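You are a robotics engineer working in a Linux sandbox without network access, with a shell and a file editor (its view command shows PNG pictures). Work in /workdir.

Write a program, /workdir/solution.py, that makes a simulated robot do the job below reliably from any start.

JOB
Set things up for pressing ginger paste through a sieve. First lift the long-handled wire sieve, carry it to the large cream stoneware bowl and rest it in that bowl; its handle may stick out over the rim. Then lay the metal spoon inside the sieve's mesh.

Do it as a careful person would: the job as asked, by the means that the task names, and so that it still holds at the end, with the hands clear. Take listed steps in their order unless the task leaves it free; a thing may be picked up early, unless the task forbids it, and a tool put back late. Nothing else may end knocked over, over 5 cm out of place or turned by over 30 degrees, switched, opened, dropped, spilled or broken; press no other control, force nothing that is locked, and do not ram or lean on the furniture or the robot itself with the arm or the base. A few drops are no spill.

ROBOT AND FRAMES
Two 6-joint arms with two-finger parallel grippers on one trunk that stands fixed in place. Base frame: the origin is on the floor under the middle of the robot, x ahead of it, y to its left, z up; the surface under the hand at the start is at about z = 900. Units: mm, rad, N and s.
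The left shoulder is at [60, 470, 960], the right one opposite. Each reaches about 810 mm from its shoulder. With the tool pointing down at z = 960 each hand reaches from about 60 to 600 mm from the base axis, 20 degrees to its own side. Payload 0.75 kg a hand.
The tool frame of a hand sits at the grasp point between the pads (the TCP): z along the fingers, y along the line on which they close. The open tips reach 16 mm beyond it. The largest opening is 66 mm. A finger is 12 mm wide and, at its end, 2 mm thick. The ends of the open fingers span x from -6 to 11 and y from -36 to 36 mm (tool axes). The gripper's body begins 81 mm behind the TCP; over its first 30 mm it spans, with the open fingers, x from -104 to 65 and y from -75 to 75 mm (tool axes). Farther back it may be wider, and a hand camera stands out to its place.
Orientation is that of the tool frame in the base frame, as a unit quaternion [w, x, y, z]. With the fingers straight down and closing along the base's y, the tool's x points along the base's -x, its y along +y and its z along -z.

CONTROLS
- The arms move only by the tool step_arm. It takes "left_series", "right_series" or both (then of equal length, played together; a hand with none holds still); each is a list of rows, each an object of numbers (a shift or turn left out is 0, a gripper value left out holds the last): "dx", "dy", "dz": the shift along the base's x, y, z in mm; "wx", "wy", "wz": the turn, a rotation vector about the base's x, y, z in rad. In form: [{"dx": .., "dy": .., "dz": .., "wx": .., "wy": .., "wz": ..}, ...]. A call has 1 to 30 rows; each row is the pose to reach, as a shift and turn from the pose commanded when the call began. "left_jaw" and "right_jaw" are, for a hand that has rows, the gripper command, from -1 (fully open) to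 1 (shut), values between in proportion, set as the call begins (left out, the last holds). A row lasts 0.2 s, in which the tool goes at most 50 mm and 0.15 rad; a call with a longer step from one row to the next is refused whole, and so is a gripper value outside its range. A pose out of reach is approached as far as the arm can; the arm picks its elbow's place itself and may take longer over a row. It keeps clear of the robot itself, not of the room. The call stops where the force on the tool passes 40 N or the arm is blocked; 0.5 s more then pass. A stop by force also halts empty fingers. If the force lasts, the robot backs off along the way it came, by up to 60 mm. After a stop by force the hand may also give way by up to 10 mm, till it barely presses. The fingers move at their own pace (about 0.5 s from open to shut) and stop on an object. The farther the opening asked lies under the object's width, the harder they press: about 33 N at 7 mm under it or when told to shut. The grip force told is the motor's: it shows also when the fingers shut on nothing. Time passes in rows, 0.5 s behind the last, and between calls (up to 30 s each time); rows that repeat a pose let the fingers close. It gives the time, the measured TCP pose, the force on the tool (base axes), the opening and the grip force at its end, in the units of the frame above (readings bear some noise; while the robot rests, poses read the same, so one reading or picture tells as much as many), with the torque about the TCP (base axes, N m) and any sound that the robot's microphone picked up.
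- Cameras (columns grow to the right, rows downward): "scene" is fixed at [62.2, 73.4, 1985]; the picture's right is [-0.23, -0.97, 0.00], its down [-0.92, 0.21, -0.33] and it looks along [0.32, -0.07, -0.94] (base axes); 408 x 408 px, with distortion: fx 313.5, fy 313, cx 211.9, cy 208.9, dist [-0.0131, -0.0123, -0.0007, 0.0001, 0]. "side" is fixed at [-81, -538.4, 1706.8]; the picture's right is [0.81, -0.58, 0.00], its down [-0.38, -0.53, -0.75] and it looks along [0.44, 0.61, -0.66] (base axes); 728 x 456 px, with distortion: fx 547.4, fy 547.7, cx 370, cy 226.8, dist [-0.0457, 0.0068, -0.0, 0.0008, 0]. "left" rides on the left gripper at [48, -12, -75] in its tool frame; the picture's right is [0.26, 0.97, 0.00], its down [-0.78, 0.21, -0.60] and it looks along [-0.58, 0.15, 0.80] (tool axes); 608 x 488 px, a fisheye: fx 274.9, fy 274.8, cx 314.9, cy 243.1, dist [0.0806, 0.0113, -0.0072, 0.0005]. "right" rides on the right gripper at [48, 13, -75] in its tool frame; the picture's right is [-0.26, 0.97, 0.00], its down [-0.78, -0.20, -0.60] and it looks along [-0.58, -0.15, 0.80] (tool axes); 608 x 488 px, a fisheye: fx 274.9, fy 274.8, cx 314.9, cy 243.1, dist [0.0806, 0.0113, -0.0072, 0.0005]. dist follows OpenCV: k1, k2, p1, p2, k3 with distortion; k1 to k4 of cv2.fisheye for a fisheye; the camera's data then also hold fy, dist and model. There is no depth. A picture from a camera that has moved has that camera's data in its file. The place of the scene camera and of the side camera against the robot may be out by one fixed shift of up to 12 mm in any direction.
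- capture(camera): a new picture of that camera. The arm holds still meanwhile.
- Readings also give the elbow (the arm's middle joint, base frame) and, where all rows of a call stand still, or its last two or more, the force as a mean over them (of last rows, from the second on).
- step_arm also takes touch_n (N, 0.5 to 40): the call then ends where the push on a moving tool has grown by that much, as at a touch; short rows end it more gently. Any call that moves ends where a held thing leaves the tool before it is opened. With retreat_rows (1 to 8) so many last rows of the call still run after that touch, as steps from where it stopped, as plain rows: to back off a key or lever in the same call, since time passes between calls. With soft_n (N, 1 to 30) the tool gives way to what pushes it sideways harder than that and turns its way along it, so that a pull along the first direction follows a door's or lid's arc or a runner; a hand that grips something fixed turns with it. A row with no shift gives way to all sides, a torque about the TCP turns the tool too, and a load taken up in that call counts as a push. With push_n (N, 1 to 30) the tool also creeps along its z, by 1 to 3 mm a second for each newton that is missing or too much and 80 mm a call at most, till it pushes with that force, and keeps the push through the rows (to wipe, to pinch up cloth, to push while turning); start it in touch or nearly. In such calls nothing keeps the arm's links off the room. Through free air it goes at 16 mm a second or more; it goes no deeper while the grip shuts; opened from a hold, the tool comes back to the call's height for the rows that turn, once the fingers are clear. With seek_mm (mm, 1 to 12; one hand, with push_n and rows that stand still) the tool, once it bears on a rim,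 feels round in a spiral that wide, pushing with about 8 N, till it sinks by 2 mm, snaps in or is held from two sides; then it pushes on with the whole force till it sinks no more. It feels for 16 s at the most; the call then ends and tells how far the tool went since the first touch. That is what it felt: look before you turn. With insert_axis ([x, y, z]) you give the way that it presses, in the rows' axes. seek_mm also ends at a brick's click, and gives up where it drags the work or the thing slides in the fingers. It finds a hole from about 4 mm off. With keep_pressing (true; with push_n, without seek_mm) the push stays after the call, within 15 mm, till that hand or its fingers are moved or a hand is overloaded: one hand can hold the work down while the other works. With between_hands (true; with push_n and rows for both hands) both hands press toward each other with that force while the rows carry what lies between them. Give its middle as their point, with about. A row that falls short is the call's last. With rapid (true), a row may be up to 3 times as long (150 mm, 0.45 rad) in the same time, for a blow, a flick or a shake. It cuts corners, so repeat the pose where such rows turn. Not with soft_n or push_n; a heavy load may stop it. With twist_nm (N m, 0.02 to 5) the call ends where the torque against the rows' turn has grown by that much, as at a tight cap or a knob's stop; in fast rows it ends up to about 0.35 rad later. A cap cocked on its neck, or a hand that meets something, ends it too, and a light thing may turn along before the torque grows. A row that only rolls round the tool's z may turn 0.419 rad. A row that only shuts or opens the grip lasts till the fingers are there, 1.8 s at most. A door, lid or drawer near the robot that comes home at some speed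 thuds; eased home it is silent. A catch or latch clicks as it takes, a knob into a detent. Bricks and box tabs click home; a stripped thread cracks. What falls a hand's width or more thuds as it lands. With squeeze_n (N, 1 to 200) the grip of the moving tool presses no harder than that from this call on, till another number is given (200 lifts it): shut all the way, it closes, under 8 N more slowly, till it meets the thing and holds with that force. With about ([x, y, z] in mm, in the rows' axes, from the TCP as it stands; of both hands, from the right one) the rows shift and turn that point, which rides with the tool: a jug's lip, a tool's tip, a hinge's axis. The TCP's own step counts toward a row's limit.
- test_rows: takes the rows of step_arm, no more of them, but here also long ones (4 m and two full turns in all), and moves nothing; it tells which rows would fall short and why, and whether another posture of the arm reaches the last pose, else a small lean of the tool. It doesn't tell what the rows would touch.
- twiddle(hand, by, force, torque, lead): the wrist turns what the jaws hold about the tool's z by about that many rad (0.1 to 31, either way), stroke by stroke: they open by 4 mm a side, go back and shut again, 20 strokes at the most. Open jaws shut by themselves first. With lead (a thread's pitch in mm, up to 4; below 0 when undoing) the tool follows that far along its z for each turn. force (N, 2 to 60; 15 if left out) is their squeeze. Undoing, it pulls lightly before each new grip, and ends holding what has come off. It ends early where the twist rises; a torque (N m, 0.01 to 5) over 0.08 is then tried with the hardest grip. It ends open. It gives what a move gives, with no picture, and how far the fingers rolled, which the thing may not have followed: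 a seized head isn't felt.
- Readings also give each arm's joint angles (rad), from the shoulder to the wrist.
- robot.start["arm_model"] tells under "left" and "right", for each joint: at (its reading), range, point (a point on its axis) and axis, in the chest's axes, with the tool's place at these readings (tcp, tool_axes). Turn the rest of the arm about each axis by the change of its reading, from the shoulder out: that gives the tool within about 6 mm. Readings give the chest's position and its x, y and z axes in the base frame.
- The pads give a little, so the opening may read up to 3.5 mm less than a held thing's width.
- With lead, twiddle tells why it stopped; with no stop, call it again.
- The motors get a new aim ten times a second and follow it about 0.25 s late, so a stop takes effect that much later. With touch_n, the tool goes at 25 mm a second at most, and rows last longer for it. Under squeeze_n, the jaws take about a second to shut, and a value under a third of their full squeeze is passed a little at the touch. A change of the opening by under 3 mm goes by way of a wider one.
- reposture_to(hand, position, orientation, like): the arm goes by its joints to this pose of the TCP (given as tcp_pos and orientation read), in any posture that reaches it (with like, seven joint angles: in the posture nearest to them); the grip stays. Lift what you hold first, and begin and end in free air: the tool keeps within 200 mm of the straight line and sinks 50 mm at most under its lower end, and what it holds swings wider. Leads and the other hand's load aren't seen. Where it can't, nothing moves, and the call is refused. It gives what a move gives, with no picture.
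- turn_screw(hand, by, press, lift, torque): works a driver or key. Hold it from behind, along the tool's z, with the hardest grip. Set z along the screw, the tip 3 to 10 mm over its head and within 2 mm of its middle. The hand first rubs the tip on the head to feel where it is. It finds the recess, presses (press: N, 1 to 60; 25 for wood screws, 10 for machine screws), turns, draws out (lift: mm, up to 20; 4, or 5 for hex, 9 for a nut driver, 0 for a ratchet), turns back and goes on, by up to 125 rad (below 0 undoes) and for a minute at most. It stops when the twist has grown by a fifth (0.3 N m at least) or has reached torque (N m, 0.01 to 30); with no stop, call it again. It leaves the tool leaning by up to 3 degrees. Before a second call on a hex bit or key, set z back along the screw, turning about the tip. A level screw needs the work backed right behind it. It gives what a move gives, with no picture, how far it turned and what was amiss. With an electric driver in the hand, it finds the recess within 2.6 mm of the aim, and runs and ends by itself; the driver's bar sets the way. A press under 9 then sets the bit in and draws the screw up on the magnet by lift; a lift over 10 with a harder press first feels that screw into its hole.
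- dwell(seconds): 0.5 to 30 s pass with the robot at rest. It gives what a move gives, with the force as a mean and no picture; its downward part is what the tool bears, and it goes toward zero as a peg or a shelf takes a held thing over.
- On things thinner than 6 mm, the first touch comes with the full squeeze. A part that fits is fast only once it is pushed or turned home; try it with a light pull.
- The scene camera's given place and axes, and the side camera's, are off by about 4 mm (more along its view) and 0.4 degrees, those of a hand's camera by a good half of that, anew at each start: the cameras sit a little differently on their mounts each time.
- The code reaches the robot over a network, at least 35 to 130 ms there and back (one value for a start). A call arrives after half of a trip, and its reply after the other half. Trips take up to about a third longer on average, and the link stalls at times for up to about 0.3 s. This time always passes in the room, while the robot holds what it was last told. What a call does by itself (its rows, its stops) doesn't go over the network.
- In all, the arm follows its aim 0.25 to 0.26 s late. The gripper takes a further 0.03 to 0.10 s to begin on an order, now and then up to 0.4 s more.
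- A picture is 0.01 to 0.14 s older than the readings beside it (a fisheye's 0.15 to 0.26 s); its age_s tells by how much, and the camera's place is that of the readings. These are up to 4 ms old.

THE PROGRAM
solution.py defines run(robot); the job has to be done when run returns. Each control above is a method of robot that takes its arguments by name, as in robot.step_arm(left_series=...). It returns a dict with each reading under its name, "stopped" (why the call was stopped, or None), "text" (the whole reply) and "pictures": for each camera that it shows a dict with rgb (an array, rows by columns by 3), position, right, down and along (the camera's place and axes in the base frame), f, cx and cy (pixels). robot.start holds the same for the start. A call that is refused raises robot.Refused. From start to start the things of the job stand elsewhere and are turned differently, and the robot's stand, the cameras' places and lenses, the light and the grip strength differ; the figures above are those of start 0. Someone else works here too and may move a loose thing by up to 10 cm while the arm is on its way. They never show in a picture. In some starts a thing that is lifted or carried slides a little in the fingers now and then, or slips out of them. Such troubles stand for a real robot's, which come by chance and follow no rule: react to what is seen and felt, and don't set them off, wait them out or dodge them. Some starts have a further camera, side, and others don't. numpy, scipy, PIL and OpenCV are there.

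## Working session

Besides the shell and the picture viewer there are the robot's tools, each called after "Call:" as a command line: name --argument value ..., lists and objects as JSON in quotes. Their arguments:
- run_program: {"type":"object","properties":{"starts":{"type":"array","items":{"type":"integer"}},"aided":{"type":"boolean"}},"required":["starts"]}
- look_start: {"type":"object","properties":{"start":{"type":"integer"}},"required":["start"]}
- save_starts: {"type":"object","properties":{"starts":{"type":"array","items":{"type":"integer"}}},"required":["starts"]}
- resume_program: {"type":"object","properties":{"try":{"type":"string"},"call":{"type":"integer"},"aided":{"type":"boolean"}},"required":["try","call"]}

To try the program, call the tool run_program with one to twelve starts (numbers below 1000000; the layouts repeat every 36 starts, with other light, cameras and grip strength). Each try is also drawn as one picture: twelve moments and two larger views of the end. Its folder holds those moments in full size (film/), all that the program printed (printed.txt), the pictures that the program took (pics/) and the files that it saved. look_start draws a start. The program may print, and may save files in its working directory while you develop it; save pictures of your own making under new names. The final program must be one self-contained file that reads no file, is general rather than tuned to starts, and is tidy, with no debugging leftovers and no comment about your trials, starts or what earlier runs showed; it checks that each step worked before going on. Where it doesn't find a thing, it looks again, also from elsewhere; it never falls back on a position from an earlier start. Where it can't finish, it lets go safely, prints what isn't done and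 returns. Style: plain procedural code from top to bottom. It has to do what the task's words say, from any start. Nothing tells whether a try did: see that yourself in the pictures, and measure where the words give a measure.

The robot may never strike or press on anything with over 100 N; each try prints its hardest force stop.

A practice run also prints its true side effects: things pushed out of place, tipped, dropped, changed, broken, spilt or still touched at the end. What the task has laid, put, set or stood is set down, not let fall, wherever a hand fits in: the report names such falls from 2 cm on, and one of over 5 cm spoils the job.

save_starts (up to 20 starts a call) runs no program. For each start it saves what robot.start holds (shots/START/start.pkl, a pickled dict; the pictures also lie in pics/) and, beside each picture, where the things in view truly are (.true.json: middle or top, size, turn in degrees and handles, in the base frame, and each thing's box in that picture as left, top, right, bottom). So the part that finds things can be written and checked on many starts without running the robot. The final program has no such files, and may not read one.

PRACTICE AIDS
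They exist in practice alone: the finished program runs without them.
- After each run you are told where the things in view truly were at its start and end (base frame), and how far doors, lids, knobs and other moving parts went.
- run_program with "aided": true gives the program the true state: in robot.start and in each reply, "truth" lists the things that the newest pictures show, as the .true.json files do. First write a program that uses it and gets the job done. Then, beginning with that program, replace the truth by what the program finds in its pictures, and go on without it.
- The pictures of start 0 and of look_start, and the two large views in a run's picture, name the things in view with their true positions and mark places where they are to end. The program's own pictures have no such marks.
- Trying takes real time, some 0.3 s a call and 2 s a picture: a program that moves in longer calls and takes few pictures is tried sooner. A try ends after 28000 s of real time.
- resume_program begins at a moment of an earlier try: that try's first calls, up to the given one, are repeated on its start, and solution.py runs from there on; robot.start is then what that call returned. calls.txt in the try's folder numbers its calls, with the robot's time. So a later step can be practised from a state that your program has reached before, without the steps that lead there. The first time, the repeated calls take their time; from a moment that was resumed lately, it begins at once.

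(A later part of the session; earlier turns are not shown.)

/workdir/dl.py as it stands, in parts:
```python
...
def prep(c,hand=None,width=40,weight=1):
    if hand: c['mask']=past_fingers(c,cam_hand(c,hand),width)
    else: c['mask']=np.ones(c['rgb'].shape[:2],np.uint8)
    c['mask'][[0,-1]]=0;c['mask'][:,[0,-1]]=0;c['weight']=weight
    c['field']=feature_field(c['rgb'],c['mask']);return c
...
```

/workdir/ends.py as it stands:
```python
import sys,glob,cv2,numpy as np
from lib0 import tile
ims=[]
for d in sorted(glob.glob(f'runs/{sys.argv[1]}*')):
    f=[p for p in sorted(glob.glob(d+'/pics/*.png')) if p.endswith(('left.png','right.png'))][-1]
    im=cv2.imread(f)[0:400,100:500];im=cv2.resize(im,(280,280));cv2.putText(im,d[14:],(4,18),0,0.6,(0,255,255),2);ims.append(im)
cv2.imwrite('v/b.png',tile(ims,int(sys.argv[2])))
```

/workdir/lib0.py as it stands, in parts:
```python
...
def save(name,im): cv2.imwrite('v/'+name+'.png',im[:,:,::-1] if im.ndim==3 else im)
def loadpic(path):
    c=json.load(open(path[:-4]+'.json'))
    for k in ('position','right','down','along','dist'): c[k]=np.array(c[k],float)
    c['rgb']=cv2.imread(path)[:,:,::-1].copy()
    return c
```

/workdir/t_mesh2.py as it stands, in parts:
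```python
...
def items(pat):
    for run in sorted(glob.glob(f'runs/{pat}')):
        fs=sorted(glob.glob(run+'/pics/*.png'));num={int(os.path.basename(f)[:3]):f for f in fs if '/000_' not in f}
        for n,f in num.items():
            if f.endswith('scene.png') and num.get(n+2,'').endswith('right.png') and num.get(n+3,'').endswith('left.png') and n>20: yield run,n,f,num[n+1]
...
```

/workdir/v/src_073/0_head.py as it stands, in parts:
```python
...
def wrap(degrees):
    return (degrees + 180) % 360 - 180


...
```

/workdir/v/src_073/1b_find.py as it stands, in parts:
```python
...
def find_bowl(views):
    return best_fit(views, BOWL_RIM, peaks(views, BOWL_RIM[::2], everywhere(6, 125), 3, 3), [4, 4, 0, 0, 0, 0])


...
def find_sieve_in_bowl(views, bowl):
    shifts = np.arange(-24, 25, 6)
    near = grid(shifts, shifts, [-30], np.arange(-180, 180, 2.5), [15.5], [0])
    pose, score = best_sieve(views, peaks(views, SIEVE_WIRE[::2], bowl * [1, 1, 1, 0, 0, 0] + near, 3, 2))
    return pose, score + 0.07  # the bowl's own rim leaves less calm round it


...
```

Call:
run_program --starts '[4106,4109,4112,4115,4118,4121,4124,4127,4130,4133,4136,4139]' --aided false

```text
start 4106: the program ran to its end; ended at 411 s after 196 calls; force stops 0; side effects: none; picture: runs/073_start4106/film.png
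truly, at the start (base frame, mm): sieve middle [400.0, -180.0, 946.0], turned -90.0 degrees; stoneware mixing bowl middle [450.0, 120.0, 962.0], turned -90.0 degrees; spoon middle [569.0, -116.0, 909.0], turned 63.0 degrees; yellow citrus reamer middle [574.0, -287.0, 1030.0], turned -90.0 degrees; batter tub lid middle [473.0, -485.0, 1105.0], turned -90.0 degrees; juicer cup middle [566.0, -287.0, 961.0], turned -90.0 degrees; batter tub middle [473.0, -485.0, 1003.0], turned -90.0 degrees; gold jar lid middle [694.0, -203.0, 1022.0], turned -70.0 degrees
truly, at the end (base frame, mm): sieve middle [393.0, 67.0, 988.0], turned -129.0 degrees; stoneware mixing bowl middle [449.0, 119.0, 962.0], turned -89.0 degrees; spoon middle [416.0, 84.0, 984.0], turned 45.0 degrees; batter tub lid middle [473.0, -485.0, 1105.0], turned -90.0 degrees; batter tub middle [473.0, -485.0, 1003.0], turned -90.0 degrees; spare tub lid middle [627.0, -659.0, 1107.0], turned -90.0 degrees; yellow citrus reamer middle [574.0, -287.0, 1030.0], turned -90.0 degrees
truly, parts that move: hand soap pump slides from 0 (shut) to 12 (open) mm: -0 at the start, -0 to -0 on the way, -0 at the end; front lid clip turns from 0 (shut) to 110 (open) degrees: 0 at the start, 0 to 0 on the way, 0 at the end; left lid clip turns from 0 (shut) to 110 (open) degrees: 0 at the start, 0 to 0 on the way, 0 at the end
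Done: the sieve rests in the bowl and the spoon lies in its mesh.

start 4109: the program ran to its end; ended at 209 s after 109 calls; force stops 0; side effects: none; picture: runs/073_start4109/film.png
truly, at the start (base frame, mm): sieve middle [350.0, -230.0, 946.0], turned -90.0 degrees; stoneware mixing bowl middle [400.0, 70.0, 962.0], turned -90.0 degrees; spoon middle [582.0, -112.0, 909.0], turned 180.0 degrees; yellow citrus reamer middle [524.0, -337.0, 1030.0], turned -90.0 degrees; batter tub lid middle [423.0, -535.0, 1105.0], turned -90.0 degrees; juicer cup middle [516.0, -337.0, 961.0], turned -90.0 degrees; gold jar lid middle [644.0, -253.0, 1022.0], turned -70.0 degrees; hand soap pump middle [675.0, -186.0, 1091.0], slid to -0.0 (shut 0.0, open 12.0); batter tub middle [423.0, -535.0, 1003.0], turned -90.0 degrees
truly, at the end (base frame, mm): sieve middle [321.0, 27.0, 991.0], turned -153.0 degrees; stoneware mixing bowl middle [400.0, 70.0, 962.0], turned -90.0 degrees; spoon middle [371.0, 92.0, 969.0], turned -91.0 degrees; batter tub lid middle [423.0, -535.0, 1105.0], turned -90.0 degrees; batter tub middle [423.0, -535.0, 1003.0], turned -90.0 degrees; yellow citrus reamer middle [524.0, -337.0, 1030.0], turned -90.0 degrees; spare tub lid middle [577.0, -709.0, 1107.0], turned -90.0 degrees; juicer cup middle [516.0, -337.0, 961.0], turned -90.0 degrees
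truly, parts that move: hand soap pump slides from 0 (shut) to 12 (open) mm: -0 at the start, -0 to -0 on the way, -0 at the end; front lid clip turns from 0 (shut) to 110 (open) degrees: 0 at the start, 0 to 0 on the way, 0 at the end; left lid clip turns from 0 (shut) to 110 (open) degrees: 0 at the start, 0 to 0 on the way, 0 at the end
Done: the sieve rests in the bowl and the spoon lies in its mesh.

start 4112: the program ran to its end; ended at 304 s after 155 calls; force stops 0; side effects: none; picture: runs/073_start4112/film.png
truly, at the start (base frame, mm): sieve middle [350.0, -230.0, 946.0], turned -90.0 degrees; stoneware mixing bowl middle [375.0, 138.0, 962.0], turned 83.0 degrees; spoon middle [592.0, -68.0, 909.0], turned 78.0 degrees; yellow citrus reamer middle [524.0, -337.0, 1030.0], turned -90.0 degrees; juicer cup middle [516.0, -337.0, 961.0], turned -90.0 degrees; batter tub lid middle [423.0, -535.0, 1105.0], turned -90.0 degrees; hand soap pump middle [675.0, -186.0, 1091.0], slid to -0.0 (shut 0.0, open 12.0); gold jar lid middle [644.0, -253.0, 1022.0], turned -70.0 degrees; batter tub middle [423.0, -535.0, 1003.0], turned -90.0 degrees; ginger paste jar middle [644.0, -253.0, 962.0], turned -70.0 degrees
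truly, at the end (base frame, mm): sieve middle [308.0, 77.0, 991.0], turned -136.0 degrees; stoneware mixing bowl middle [375.0, 138.0, 962.0], turned 83.0 degrees; spoon middle [330.0, 96.0, 985.0], turned 45.0 degrees; batter tub lid middle [423.0, -535.0, 1105.0], turned -90.0 degrees; batter tub middle [423.0, -535.0, 1003.0], turned -90.0 degrees; yellow citrus reamer middle [524.0, -337.0, 1030.0], turned -90.0 degrees; spare tub lid middle [577.0, -709.0, 1107.0], turned -90.0 degrees; juicer cup middle [516.0, -337.0, 961.0], turned -90.0 degrees
truly, parts that move: hand soap pump slides from 0 (shut) to 12 (open) mm: -0 at the start, -0 to -0 on the way, -0 at the end; front lid clip turns from 0 (shut) to 110 (open) degrees: 0 at the start, 0 to 0 on the way, 0 at the end; left lid clip turns from 0 (shut) to 110 (open) degrees: 0 at the start, 0 to 0 on the way, 0 at the end
Done: the sieve rests in the bowl and the spoon lies in its mesh.

start 4115: the program ran to its end; ended at 291 s after 147 calls; force stops 0; side effects: sieve was let fall 2 cm into its place; picture: runs/073_start4115/film.png
truly, at the start (base frame, mm): sieve middle [400.0, -230.0, 946.0], turned -90.0 degrees; stoneware mixing bowl middle [406.0, 114.0, 962.0], turned -87.0 degrees; spoon middle [580.0, -130.0, 909.0], turned 0.0 degrees; yellow citrus reamer middle [574.0, -337.0, 1030.0], turned -90.0 degrees; batter tub lid middle [473.0, -535.0, 1105.0], turned -90.0 degrees; juicer cup middle [566.0, -336.0, 961.0], turned -90.0 degrees; batter tub middle [473.0, -535.0, 1003.0], turned -90.0 degrees; gold jar lid middle [694.0, -253.0, 1022.0], turned -70.0 degrees; hand soap pump middle [725.0, -186.0, 1091.0], slid to -0.0 (shut 0.0, open 12.0)
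truly, at the end (base frame, mm): sieve middle [332.0, 61.0, 991.0], turned -146.0 degrees; stoneware mixing bowl middle [406.0, 114.0, 962.0], turned -87.0 degrees; spoon middle [357.0, 83.0, 985.0], turned 20.0 degrees; batter tub lid middle [473.0, -535.0, 1105.0], turned -90.0 degrees; batter tub middle [473.0, -535.0, 1003.0], turned -90.0 degrees; yellow citrus reamer middle [574.0, -337.0, 1030.0], turned -90.0 degrees; spare tub lid middle [627.0, -709.0, 1107.0], turned -90.0 degrees; juicer cup middle [566.0, -336.0, 961.0], turned -90.0 degrees
truly, parts that move: hand soap pump slides from 0 (shut) to 12 (open) mm: -0 at the start, -0 to -0 on the way, -0 at the end; front lid clip turns from 0 (shut) to 110 (open) degrees: 0 at the start, 0 to 0 on the way, 0 at the end; left lid clip turns from 0 (shut) to 110 (open) degrees: 0 at the start, 0 to 0 on the way, 0 at the end
Done: the sieve rests in the bowl and the spoon lies in its mesh.

start 4118: the program ran to its end; ended at 278 s after 138 calls; force stops 0; side effects: none; picture: runs/073_start4118/film.png
truly, at the start (base frame, mm): sieve middle [400.0, -180.0, 946.0], turned -90.0 degrees; stoneware mixing bowl middle [450.0, 120.0, 962.0], turned -90.0 degrees; spoon middle [642.0, -52.0, 909.0], turned 5.0 degrees; batter tub lid middle [473.0, -485.0, 1105.0], turned -90.0 degrees; yellow citrus reamer middle [574.0, -287.0, 1030.0], turned -90.0 degrees; juicer cup middle [566.0, -286.0, 961.0], turned -90.0 degrees; batter tub middle [473.0, -485.0, 1003.0], turned -90.0 degrees; gold jar lid middle [694.0, -203.0, 1022.0], turned -70.0 degrees
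truly, at the end (base frame, mm): sieve middle [394.0, 69.0, 987.0], turned -153.0 degrees; stoneware mixing bowl middle [450.0, 120.0, 962.0], turned -89.0 degrees; spoon middle [422.0, 89.0, 984.0], turned 2.0 degrees; batter tub lid middle [473.0, -485.0, 1105.0], turned -90.0 degrees; batter tub middle [473.0, -485.0, 1003.0], turned -90.0 degrees; spare tub lid middle [627.0, -659.0, 1107.0], turned -90.0 degrees; yellow citrus reamer middle [574.0, -287.0, 1030.0], turned -90.0 degrees
truly, parts that move: hand soap pump slides from 0 (shut) to 12 (open) mm: -0 at the start, -0 to -0 on the way, -0 at the end; front lid clip turns from 0 (shut) to 110 (open) degrees: 0 at the start, 0 to 0 on the way, 0 at the end; left lid clip turns from 0 (shut) to 110 (open) degrees: 0 at the start, 0 to 0 on the way, 0 at the end
Done: the sieve rests in the bowl and the spoon lies in its mesh.

start 4121: the program ran to its end; ended at 191 s after 102 calls; force stops 0; side effects: none; picture: runs/073_start4121/film.png
truly, at the start (base frame, mm): sieve middle [350.0, -280.0, 946.0], turned -90.0 degrees; stoneware mixing bowl middle [400.0, 20.0, 962.0], turned -90.0 degrees; spoon middle [571.0, -145.0, 909.0], turned -95.0 degrees; yellow citrus reamer middle [524.0, -387.0, 1030.0], turned -90.0 degrees; batter tub lid middle [423.0, -585.0, 1105.0], turned -90.0 degrees; juicer cup middle [516.0, -387.0, 961.0], turned -90.0 degrees; batter tub middle [423.0, -585.0, 1003.0], turned -90.0 degrees; gold jar lid middle [644.0, -303.0, 1022.0], turned -70.0 degrees; hand soap pump middle [675.0, -236.0, 1091.0], slid to -0.0 (shut 0.0, open 12.0); ginger paste jar middle [644.0, -303.0, 962.0], turned -70.0 degrees; steel milk jug middle [619.0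, -436.0, 947.0], turned -150.0 degrees; front lid clip middle [738.0, -316.0, 1100.0], turned to 0.0 degrees (shut 0.0, open 110.0)
truly, at the end (base frame, mm): sieve middle [325.0, 6.0, 988.0], turned -170.0 degrees; stoneware mixing bowl middle [400.0, 20.0, 962.0], turned -90.0 degrees; spoon middle [405.0, 59.0, 970.0], turned -98.0 degrees; batter tub lid middle [423.0, -585.0, 1105.0], turned -90.0 degrees; batter tub middle [423.0, -585.0, 1003.0], turned -90.0 degrees; yellow citrus reamer middle [524.0, -387.0, 1030.0], turned -90.0 degrees; juicer cup middle [516.0, -387.0, 961.0], turned -90.0 degrees; spare tub lid middle [577.0, -759.0, 1107.0], turned -90.0 degrees
truly, parts that move: hand soap pump slides from 0 (shut) to 12 (open) mm: -0 at the start, -0 to -0 on the way, -0 at the end; front lid clip turns from 0 (shut) to 110 (open) degrees: 0 at the start, 0 to 0 on the way, 0 at the end; left lid clip turns from 0 (shut) to 110 (open) degrees: 0 at the start, 0 to 0 on the way, 0 at the end
Done: the sieve rests in the bowl and the spoon lies in its mesh.

start 4124: the program ran to its end; ended at 255 s after 127 calls; force stops 0; side effects: sieve was let fall 3 cm into its place; picture: runs/073_start4124/film.png
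truly, at the start (base frame, mm): sieve middle [350.0, -230.0, 946.0], turned -90.0 degrees; stoneware mixing bowl middle [400.0, 70.0, 962.0], turned -90.0 degrees; spoon middle [579.0, -65.0, 909.0], turned -93.0 degrees; yellow citrus reamer middle [524.0, -337.0, 1030.0], turned -90.0 degrees; juicer cup middle [516.0, -337.0, 961.0], turned -90.0 degrees; batter tub lid middle [423.0, -535.0, 1105.0], turned -90.0 degrees; hand soap pump middle [675.0, -186.0, 1091.0], slid to -0.0 (shut 0.0, open 12.0); gold jar lid middle [644.0, -253.0, 1022.0], turned -70.0 degrees; batter tub middle [423.0, -535.0, 1003.0], turned -90.0 degrees; ginger paste jar middle [644.0, -253.0, 962.0], turned -70.0 degrees
truly, at the end (base frame, mm): sieve middle [321.0, 35.0, 990.0], turned -153.0 degrees; stoneware mixing bowl middle [400.0, 70.0, 962.0], turned -90.0 degrees; spoon middle [365.0, 101.0, 976.0], turned -99.0 degrees; batter tub lid middle [423.0, -535.0, 1105.0], turned -90.0 degrees; batter tub middle [423.0, -535.0, 1003.0], turned -90.0 degrees; yellow citrus reamer middle [524.0, -337.0, 1030.0], turned -90.0 degrees; spare tub lid middle [577.0, -709.0, 1107.0], turned -90.0 degrees; juicer cup middle [516.0, -337.0, 961.0], turned -90.0 degrees
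truly, parts that move: hand soap pump slides from 0 (shut) to 12 (open) mm: -0 at the start, -0 to -0 on the way, -0 at the end; front lid clip turns from 0 (shut) to 110 (open) degrees: 0 at the start, 0 to 0 on the way, 0 at the end; left lid clip turns from 0 (shut) to 110 (open) degrees: 0 at the start, 0 to 0 on the way, 0 at the end
Done: the sieve rests in the bowl and the spoon lies in its mesh.

start 4127: the program ran to its end; ended at 126 s after 64 calls; force stops 0; side effects: none; picture: runs/073_start4127/film.png
truly, at the start (base frame, mm): sieve middle [350.0, -280.0, 946.0], turned -90.0 degrees; stoneware mixing bowl middle [365.0, 59.0, 962.0], turned 173.0 degrees; spoon middle [582.0, -157.0, 909.0], turned 1.0 degrees; yellow citrus reamer middle [524.0, -387.0, 1030.0], turned -90.0 degrees; juicer cup middle [516.0, -387.0, 961.0], turned -90.0 degrees; batter tub lid middle [423.0, -585.0, 1105.0], turned -90.0 degrees; hand soap pump middle [675.0, -236.0, 1091.0], slid to -0.0 (shut 0.0, open 12.0); gold jar lid middle [644.0, -303.0, 1022.0], turned -70.0 degrees; batter tub middle [423.0, -585.0, 1003.0], turned -90.0 degrees
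truly, at the end (base frame, mm): sieve middle [280.0, 27.0, 991.0], turned -158.0 degrees; stoneware mixing bowl middle [365.0, 59.0, 962.0], turned 173.0 degrees; spoon middle [582.0, -157.0, 909.0], turned 1.0 degrees; batter tub lid middle [423.0, -585.0, 1105.0], turned -90.0 degrees; batter tub middle [423.0, -585.0, 1003.0], turned -90.0 degrees; yellow citrus reamer middle [524.0, -387.0, 1030.0], turned -90.0 degrees; juicer cup middle [516.0, -387.0, 961.0], turned -90.0 degrees; spare tub lid middle [577.0, -759.0, 1107.0], turned -90.0 degrees; gold jar lid middle [644.0, -303.0, 1022.0], turned -70.0 degrees
truly, parts that move: hand soap pump slides from 0 (shut) to 12 (open) mm: -0 at the start, -0 to -0 on the way, -0 at the end; front lid clip turns from 0 (shut) to 110 (open) degrees: 0 at the start, 0 to 0 on the way, 0 at the end
Not done: sieve and spoon are not in place; the bowl or the sieve is nowhere to be seen

start 4130: the program ran to its end; ended at 205 s after 105 calls; force stops 0; side effects: none; picture: runs/073_start4130/film.png
truly, at the start (base frame, mm): sieve middle [400.0, -230.0, 946.0], turned -90.0 degrees; stoneware mixing bowl middle [427.0, 95.0, 962.0], turned 179.0 degrees; spoon middle [580.0, -130.0, 909.0], turned 0.0 degrees; yellow citrus reamer middle [574.0, -337.0, 1030.0], turned -90.0 degrees; batter tub lid middle [473.0, -535.0, 1105.0], turned -90.0 degrees; juicer cup middle [566.0, -337.0, 961.0], turned -90.0 degrees; batter tub middle [473.0, -535.0, 1003.0], turned -90.0 degrees
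truly, at the end (base frame, mm): sieve middle [344.0, 55.0, 991.0], turned -157.0 degrees; stoneware mixing bowl middle [427.0, 93.0, 962.0], turned 180.0 degrees; spoon middle [408.0, 35.0, 980.0], turned 80.0 degrees; batter tub lid middle [473.0, -535.0, 1105.0], turned -90.0 degrees; batter tub middle [473.0, -535.0, 1003.0], turned -90.0 degrees; yellow citrus reamer middle [574.0, -337.0, 1030.0], turned -90.0 degrees; spare tub lid middle [627.0, -709.0, 1107.0], turned -90.0 degrees
truly, parts that move: hand soap pump slides from 0 (shut) to 12 (open) mm: -0 at the start, -0 to -0 on the way, -0 at the end; front lid clip turns from 0 (shut) to 110 (open) degrees: 0 at the start, 0 to 0 on the way, 0 at the end; left lid clip turns from 0 (shut) to 110 (open) degrees: 0 at the start, 0 to 0 on the way, 0 at the end
Done: the sieve rests in the bowl and the spoon lies in its mesh.

start 4133: the program ran to its end; ended at 338 s after 169 calls; force stops 0; side effects: sieve was let fall 2 cm into its place; picture: runs/073_start4133/film.png
truly, at the start (base frame, mm): sieve middle [400.0, -180.0, 946.0], turned -90.0 degrees; stoneware mixing bowl middle [399.0, 145.0, 962.0], turned 176.0 degrees; spoon middle [580.0, -80.0, 909.0], turned 0.0 degrees; batter tub lid middle [473.0, -485.0, 1105.0], turned -90.0 degrees; batter tub middle [473.0, -485.0, 1003.0], turned -90.0 degrees; yellow citrus reamer middle [574.0, -287.0, 1030.0], turned -90.0 degrees; spare tub lid middle [627.0, -659.0, 1107.0], turned -90.0 degrees; juicer cup middle [566.0, -286.0, 961.0], turned -90.0 degrees; spare tub middle [627.0, -662.0, 1004.0], turned -90.0 degrees
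truly, at the end (base frame, mm): sieve middle [337.0, 81.0, 990.0], turned -131.0 degrees; stoneware mixing bowl middle [399.0, 144.0, 962.0], turned 177.0 degrees; spoon middle [352.0, 106.0, 985.0], turned 48.0 degrees; batter tub lid middle [473.0, -485.0, 1105.0], turned -90.0 degrees; batter tub middle [473.0, -485.0, 1003.0], turned -90.0 degrees; spare tub lid middle [627.0, -659.0, 1107.0], turned -90.0 degrees; yellow citrus reamer middle [574.0, -287.0, 1030.0], turned -90.0 degrees
truly, parts that move: hand soap pump slides from 0 (shut) to 12 (open) mm: -0 at the start, -0 to -0 on the way, -0 at the end; front lid clip turns from 0 (shut) to 110 (open) degrees: 0 at the start, 0 to 0 on the way, 0 at the end; left lid clip turns from 0 (shut) to 110 (open) degrees: 0 at the start, 0 to 0 on the way, 0 at the end
Done: the sieve rests in the bowl and the spoon lies in its mesh.

start 4136: the program ran to its end; ended at 286 s after 139 calls; force stops 0; side effects: none; picture: runs/073_start4136/film.png
truly, at the start (base frame, mm): sieve middle [350.0, -230.0, 946.0], turned -90.0 degrees; stoneware mixing bowl middle [368.0, 149.0, 962.0], turned -100.0 degrees; spoon middle [522.0, -118.0, 909.0], turned -93.0 degrees; yellow citrus reamer middle [524.0, -337.0, 1030.0], turned -90.0 degrees; batter tub lid middle [423.0, -535.0, 1105.0], turned -90.0 degrees; juicer cup middle [516.0, -336.0, 961.0], turned -90.0 degrees; gold jar lid middle [644.0, -253.0, 1022.0], turned -70.0 degrees; batter tub middle [423.0, -535.0, 1003.0], turned -90.0 degrees; hand soap pump middle [675.0, -186.0, 1091.0], slid to -0.0 (shut 0.0, open 12.0); ginger paste jar middle [644.0, -253.0, 962.0], turned -70.0 degrees
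truly, at the end (base frame, mm): sieve middle [297.0, 88.0, 990.0], turned -136.0 degrees; stoneware mixing bowl middle [363.0, 148.0, 962.0], turned -94.0 degrees; spoon middle [312.0, 121.0, 985.0], turned 32.0 degrees; batter tub lid middle [423.0, -535.0, 1105.0], turned -90.0 degrees; batter tub middle [423.0, -535.0, 1003.0], turned -90.0 degrees; yellow citrus reamer middle [524.0, -337.0, 1030.0], turned -90.0 degrees; spare tub lid middle [577.0, -709.0, 1107.0], turned -90.0 degrees; juicer cup middle [516.0, -336.0, 961.0], turned -90.0 degrees
truly, parts that move: hand soap pump slides from 0 (shut) to 12 (open) mm: -0 at the start, -0 to -0 on the way, -0 at the end; left lid clip turns from 0 (shut) to 110 (open) degrees: 0 at the start, 0 to 0 on the way, 0 at the end; front lid clip turns from 0 (shut) to 110 (open) degrees: 0 at the start, 0 to 0 on the way, 0 at the end; right lid clip turns from 0 (shut) to 110 (open) degrees: 0 at the start, 0 to 0 on the way, 0 at the end
Done: the sieve rests in the bowl and the spoon lies in its mesh.

start 4139: the program ran to its end; ended at 340 s after 161 calls; force stops 0; side effects: none; picture: runs/073_start4139/film.png
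truly, at the start (base frame, mm): sieve middle [400.0, -80.0, 946.0], turned -90.0 degrees; stoneware mixing bowl middle [418.0, 252.0, 962.0], turned -84.0 degrees; spoon middle [580.0, 20.0, 909.0], turned 0.0 degrees; batter tub lid middle [473.0, -385.0, 1105.0], turned -90.0 degrees; batter tub middle [473.0, -385.0, 1003.0], turned -90.0 degrees; spare tub lid middle [627.0, -559.0, 1107.0], turned -90.0 degrees; spare tub middle [627.0, -562.0, 1004.0], turned -90.0 degrees; yellow citrus reamer middle [574.0, -187.0, 1030.0], turned -90.0 degrees; juicer cup middle [566.0, -186.0, 961.0], turned -90.0 degrees
truly, at the end (base frame, mm): sieve middle [364.0, 325.0, 990.0], turned 125.0 degrees; stoneware mixing bowl middle [416.0, 252.0, 962.0], turned -81.0 degrees; spoon middle [386.0, 305.0, 986.0], turned -46.0 degrees; batter tub lid middle [473.0, -385.0, 1105.0], turned -90.0 degrees; batter tub middle [473.0, -385.0, 1003.0], turned -90.0 degrees; spare tub lid middle [627.0, -559.0, 1107.0], turned -90.0 degrees; spare tub middle [627.0, -562.0, 1004.0], turned -90.0 degrees
truly, parts that move: hand soap pump slides from 0 (shut) to 12 (open) mm: -0 at the start, -0 to -0 on the way, -0 at the end; front lid clip turns from 0 (shut) to 110 (open) degrees: 0 at the start, 0 to 0 on the way, 0 at the end; left lid clip turns from 0 (shut) to 110 (open) degrees: 0 at the start, 0 to 0 on the way, 0 at the end
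Done: the sieve rests in the bowl and the spoon lies in its mesh.
```

```bash
cd /workdir; python ends.py 073 4; ls runs/073_start4127/pics | grep png | tr '\n' ' '; python - <<'E'
from PIL import Image, ImageDraw
import glob,os
fs=sorted(glob.glob('runs/073_start4127/pics/*.png'))
fs=fs[:4]+fs[-8:]
W=Image.new('RGB',(4*480,3*408))
for i,f in enumerate(fs):
    im=Image.open(f).convert('RGB'); im.thumbnail((480,408))
    ImageDraw.Draw(im).text((3,3),os.path.basename(f),fill='yellow')
    W.paste(im,((i%4)*480,(i//4)*408))
W.save('v/a.png')
E
```

```text
000_left.png 000_right.png 000_scene.png 000_side.png 006_scene.png 007_side.png 008_right.png 009_left.png 013_scene.png 014_side.png 015_right.png 019_right.png 024_right.png 040_scene.png 041_side.png 059_scene.png 060_side.png 063_right.png 068_left.png 073_right.png 078_left.png 
```

View /workdir/v/b.png

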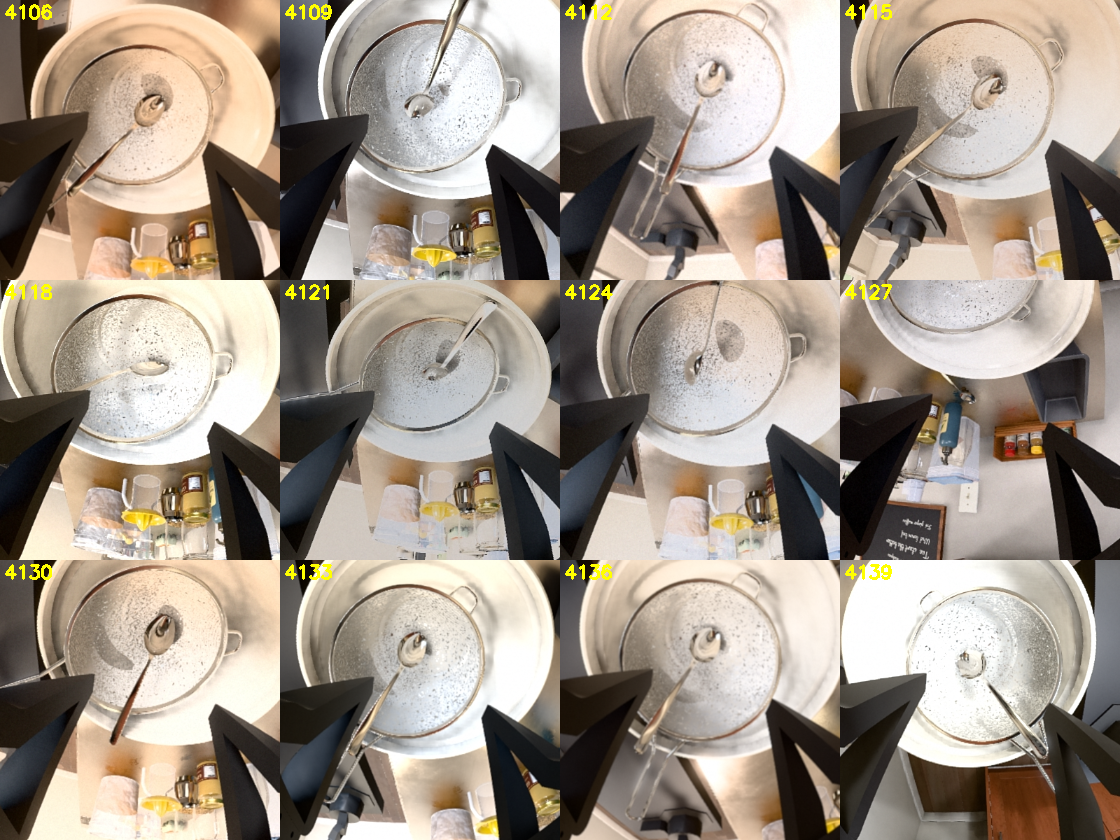

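View /workdir/v/a.png

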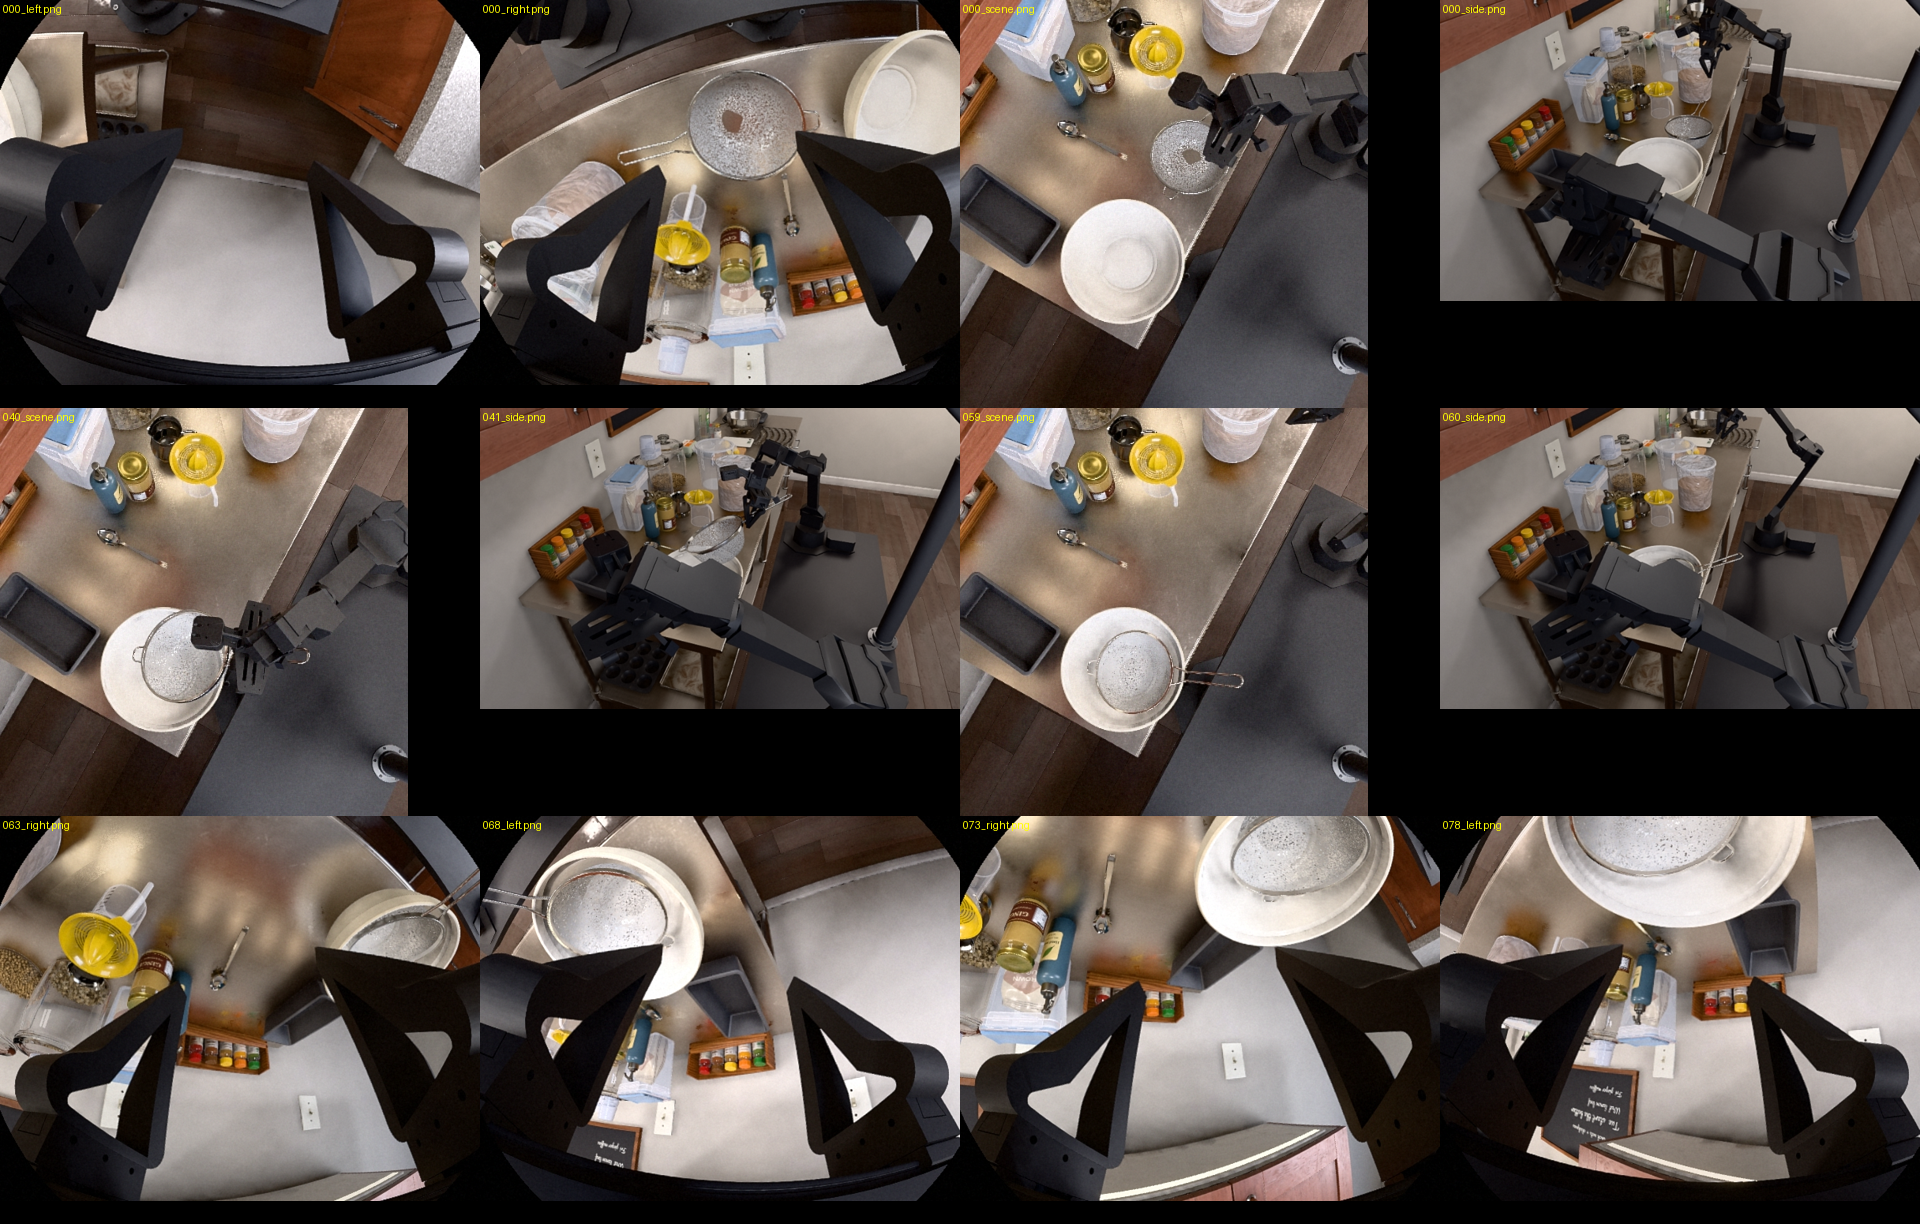

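```bash
cd /workdir && cat > t_occ.py <<'E'
from dl import *
from multiprocessing import Pool
def one(d):
    P=sorted(glob.glob(d+'/pics/*.png')); num=lambda p:int(os.path.basename(p)[:3]); out=[]
    byn={num(p):p for p in P if num(p)}
    S=[n for n,p in byn.items() if p.endswith('scene.png') and (byn.get(n+2,'').endswith('right.png') and byn.get(n+3,'').endswith('left.png') or byn.get(n+1,'').endswith('right.png') and byn.get(n+2,'').endswith('left.png'))]
    if '4127' in d: S.append(59)
    for n in (S[0],S[-1]):
        fixed=[prep(loadpic(byn[k])) for k in (n,n+1) if byn.get(k,'').endswith(('scene.png','side.png'))]
        bowl,bs=find_bowl(fixed)
        r=[find_sieve_in_bowl(v,bowl) for v in [fixed]+[[f] for f in fixed]]
        t='n%3d '%n+' '.join('%.2f'%s for p,s in r)
        hs=[k for k in sorted(byn) if k>n and byn[k].endswith(('left.png','right.png'))][:4 if n==59 else 3]
        for k in hs:
            h='left' if byn[k].endswith('left.png') else 'right'
            p,s=find_sieve_in_bowl([prep(loadpic(byn[k]),h,66)],bowl)
            t+=' | %s %.2f'%(h[0],s)+(' %s'%wrap(p-r[1][0])[[0,1,3]].round() if s>.3 else '')
        out.append(t)
    return d,out
with Pool(2) as p:
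    for d,o in p.imap(one,sorted(glob.glob('runs/073*')+glob.glob('runs/071*'))): print(d[5:],'   '.join(x.ljust(60) for x in o),flush=True)
E
time OMP_NUM_THREADS=1 python t_occ.py
```

```text
071_start4068 n  6 0.24 0.26 0.29 | r 0.32 [ 54. -56. -35.] | l 0.26 | r 0.15   n172 0.53 0.61 0.48 | r 0.34 [  43.   13. -110.] | l 0.56 [7. 4. 2.] | l 0.56 [  3. -15.   0.]
071_start4071 n  6 0.27 0.30 0.24 | r 0.21 | l 0.28 | r 0.51 [ 89. 136. -26.]   n165 0.52 0.51 0.55 | r 0.36 [ 22. -41.  20.] | l 0.43 [-30.   2.  -2.] | l 0.57 [-1. -5. -0.]
071_start4074 n  6 0.26 0.28 0.30 | r 0.16 | l 0.23 | r 0.19                 n127 0.50 0.61 0.57 | r 0.27 | l 0.20 | l 0.24              
071_start4077 n  6 0.26 0.28 0.33 | r 0.28 | l 0.29 | r 0.19                 n128 0.47 0.54 0.45 | r 0.43 [12. 16. -2.] | l 0.34 [ 11. -12.   7.] | l 0.45 [  7. -23.  23.]
071_start4080 n  6 0.23 0.33 0.31 | r 0.29 | l 0.31 [ -85.   12. -120.] | r 0.23   n274 0.44 0.55 0.40 | r 0.30 [15. 53. 12.] | l 0.55 [-0. 25.  5.] | l 0.49 [-4. 25. 31.]
071_start4083 n  6 0.25 0.29 0.32 | r 0.23 | l 0.28 | r 0.28                 n228 0.57 0.64 0.54 | r 0.42 [ 11. -14.  -4.] | l 0.25 | l 0.17
071_start4086 n  6 0.20 0.27 0.29 | r 0.25 | l 0.25 | r 0.21                 n157 0.43 0.61 0.42 | r 0.16 | l 0.29 | l 0.50 [ -4. -16.   5.]
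071_start4089 n  6 0.28 0.30 0.36 | r 0.32 [ -46.  -18. -133.] | l 0.29 | r 0.24   n215 0.55 0.60 0.53 | r 0.39 [ 40. -31.  -2.] | l 0.37 [7. 2. 6.] | l 0.45 [  2. -12.   1.]
071_start4092 n  6 0.21 0.30 0.30 | r 0.34 [ -67.  -10. -120.] | l 0.21 | r 0.20   n220 0.50 0.47 0.54 | r 0.28 | l 0.45 [10. -7. -1.] | l 0.55 [18.  2. -1.]
071_start4095 n  6 0.25 0.37 0.33 | r 0.40 [-36. -30.   9.] | l 0.32 [ -44.  -38. -111.] | r 0.25   n180 0.55 0.57 0.57 | r 0.37 [-12. -11. -75.] | l 0.42 [-38.  10.  -4.] | l 0.43 [ 6.  4. -3.]
071_start4098 n  6 0.25 0.24 0.30 | r 0.28 | l 0.29 | r 0.24                 n185 0.42 0.51 0.52 | r 0.49 [-4. 13.  6.] | l 0.62 [ -9. -11.   6.] | l 0.47 [-13.   4.  52.]
071_start4101 n  6 0.24 0.30 0.32 | r 0.27 | l 0.22 | r 0.22                 n148 0.51 0.67 0.48 | r 0.33 [-2. -4. 13.] | l 0.53 [  2. -10.   3.] | l 0.61 [-6.  5.  2.]
073_start4106 n  6 0.23 0.30 0.25 | r 0.20 | l 0.17 | r 0.23                 n217 0.48 0.60 0.63 | r 0.29 | l 0.31 [ 14. -28.  -6.] | l 0.46 [  2. -18.  -2.]
073_start4109 n  6 0.26 0.35 0.31 | r 0.23 | l 0.20 | r 0.21                 n120 0.45 0.56 0.41 | r 0.41 [-6.  1.  0.] | l 0.61 [-22.  13.  -1.] | l 0.49 [ 7. 15. -3.]
073_start4112 n  6 0.19 0.23 0.31 | r 0.35 [  25.   43. -149.] | l 0.19 | r 0.28   n175 0.53 0.69 0.58 | r 0.42 [ 13. -24. -10.] | l 0.43 [-10.  42.   4.] | l 0.62 [ 5. 12.  0.]
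073_start4115 n  6 0.20 0.27 0.27 | r 0.20 | l 0.22 | r 0.22                 n165 0.47 0.56 0.46 | r 0.40 [-6. 40.  1.] | l 0.22 | l 0.39 [-10.   5.   0.]
073_start4118 n  6 0.23 0.25 0.32 | r 0.38 [-26.  72. -97.] | l 0.17 | r 0.26   n154 0.51 0.55 0.50 | r 0.35 [-44.   6.   4.] | l 0.40 [-45.   7.  -6.] | l 0.43 [-27.   7.  72.]
073_start4121 n  6 0.25 0.29 0.28 | r 0.41 [-38. -10. 102.] | l 0.22 | r 0.27   n114 0.60 0.65 0.64 | r 0.38 [ 24.  20. -92.] | l 0.32 [-7. 20.  1.] | l 0.51 [ 9.  4. -2.]
073_start4124 n  6 0.28 0.25 0.37 | r 0.20 | l 0.18 | r 0.21                 n141 0.45 0.63 0.40 | r 0.45 [-13.  46.  -4.] | l 0.38 [-32.  -4.   5.] | l 0.46 [-1. 24.  3.]
073_start4127 n  6 0.23 0.25 0.29 | r 0.25 | l 0.20 | r 0.18                 n 59 0.32 0.56 0.21 | r 0.29 | l 0.35 [  0. -24.   8.] | r 0.43 [ 4. 11. -1.] | l 0.33 [ -5. -24.   6.]
073_start4130 n  6 0.20 0.23 0.31 | r 0.39 [  3.   8. -99.] | l 0.09 | r 0.18   n117 0.47 0.46 0.52 | r 0.39 [-15.   1.  -0.] | l 0.14 | l 0.38 [-2. 23. -2.]
073_start4133 n  6 0.26 0.34 0.33 | r 0.20 | l 0.24 | r 0.29                 n188 0.57 0.65 0.58 | r 0.49 [18. 18. -1.] | l 0.47 [ -9. -22.   6.] | l 0.57 [-15.   0.   4.]
073_start4136 n  6 0.26 0.30 0.29 | r 0.30 [-20.  26. 148.] | l 0.23 | r 0.26   n153 0.49 0.61 0.59 | r 0.25 | l 0.52 [-6. -0.  7.] | l 0.63 [2. 6. 2.]
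073_start4139 n  6 0.30 0.32 0.34 | r 0.21 | l 0.27 | r 0.58 [-94.  69. -68.]   n177 0.43 0.59 0.51 | r 0.28 | l 0.54 [  8. -21.  -2.] | l 0.55 [  -7.   -8. -131.]
real	0m55.136s
user	1m47.105s
sys	0m0.723s
```

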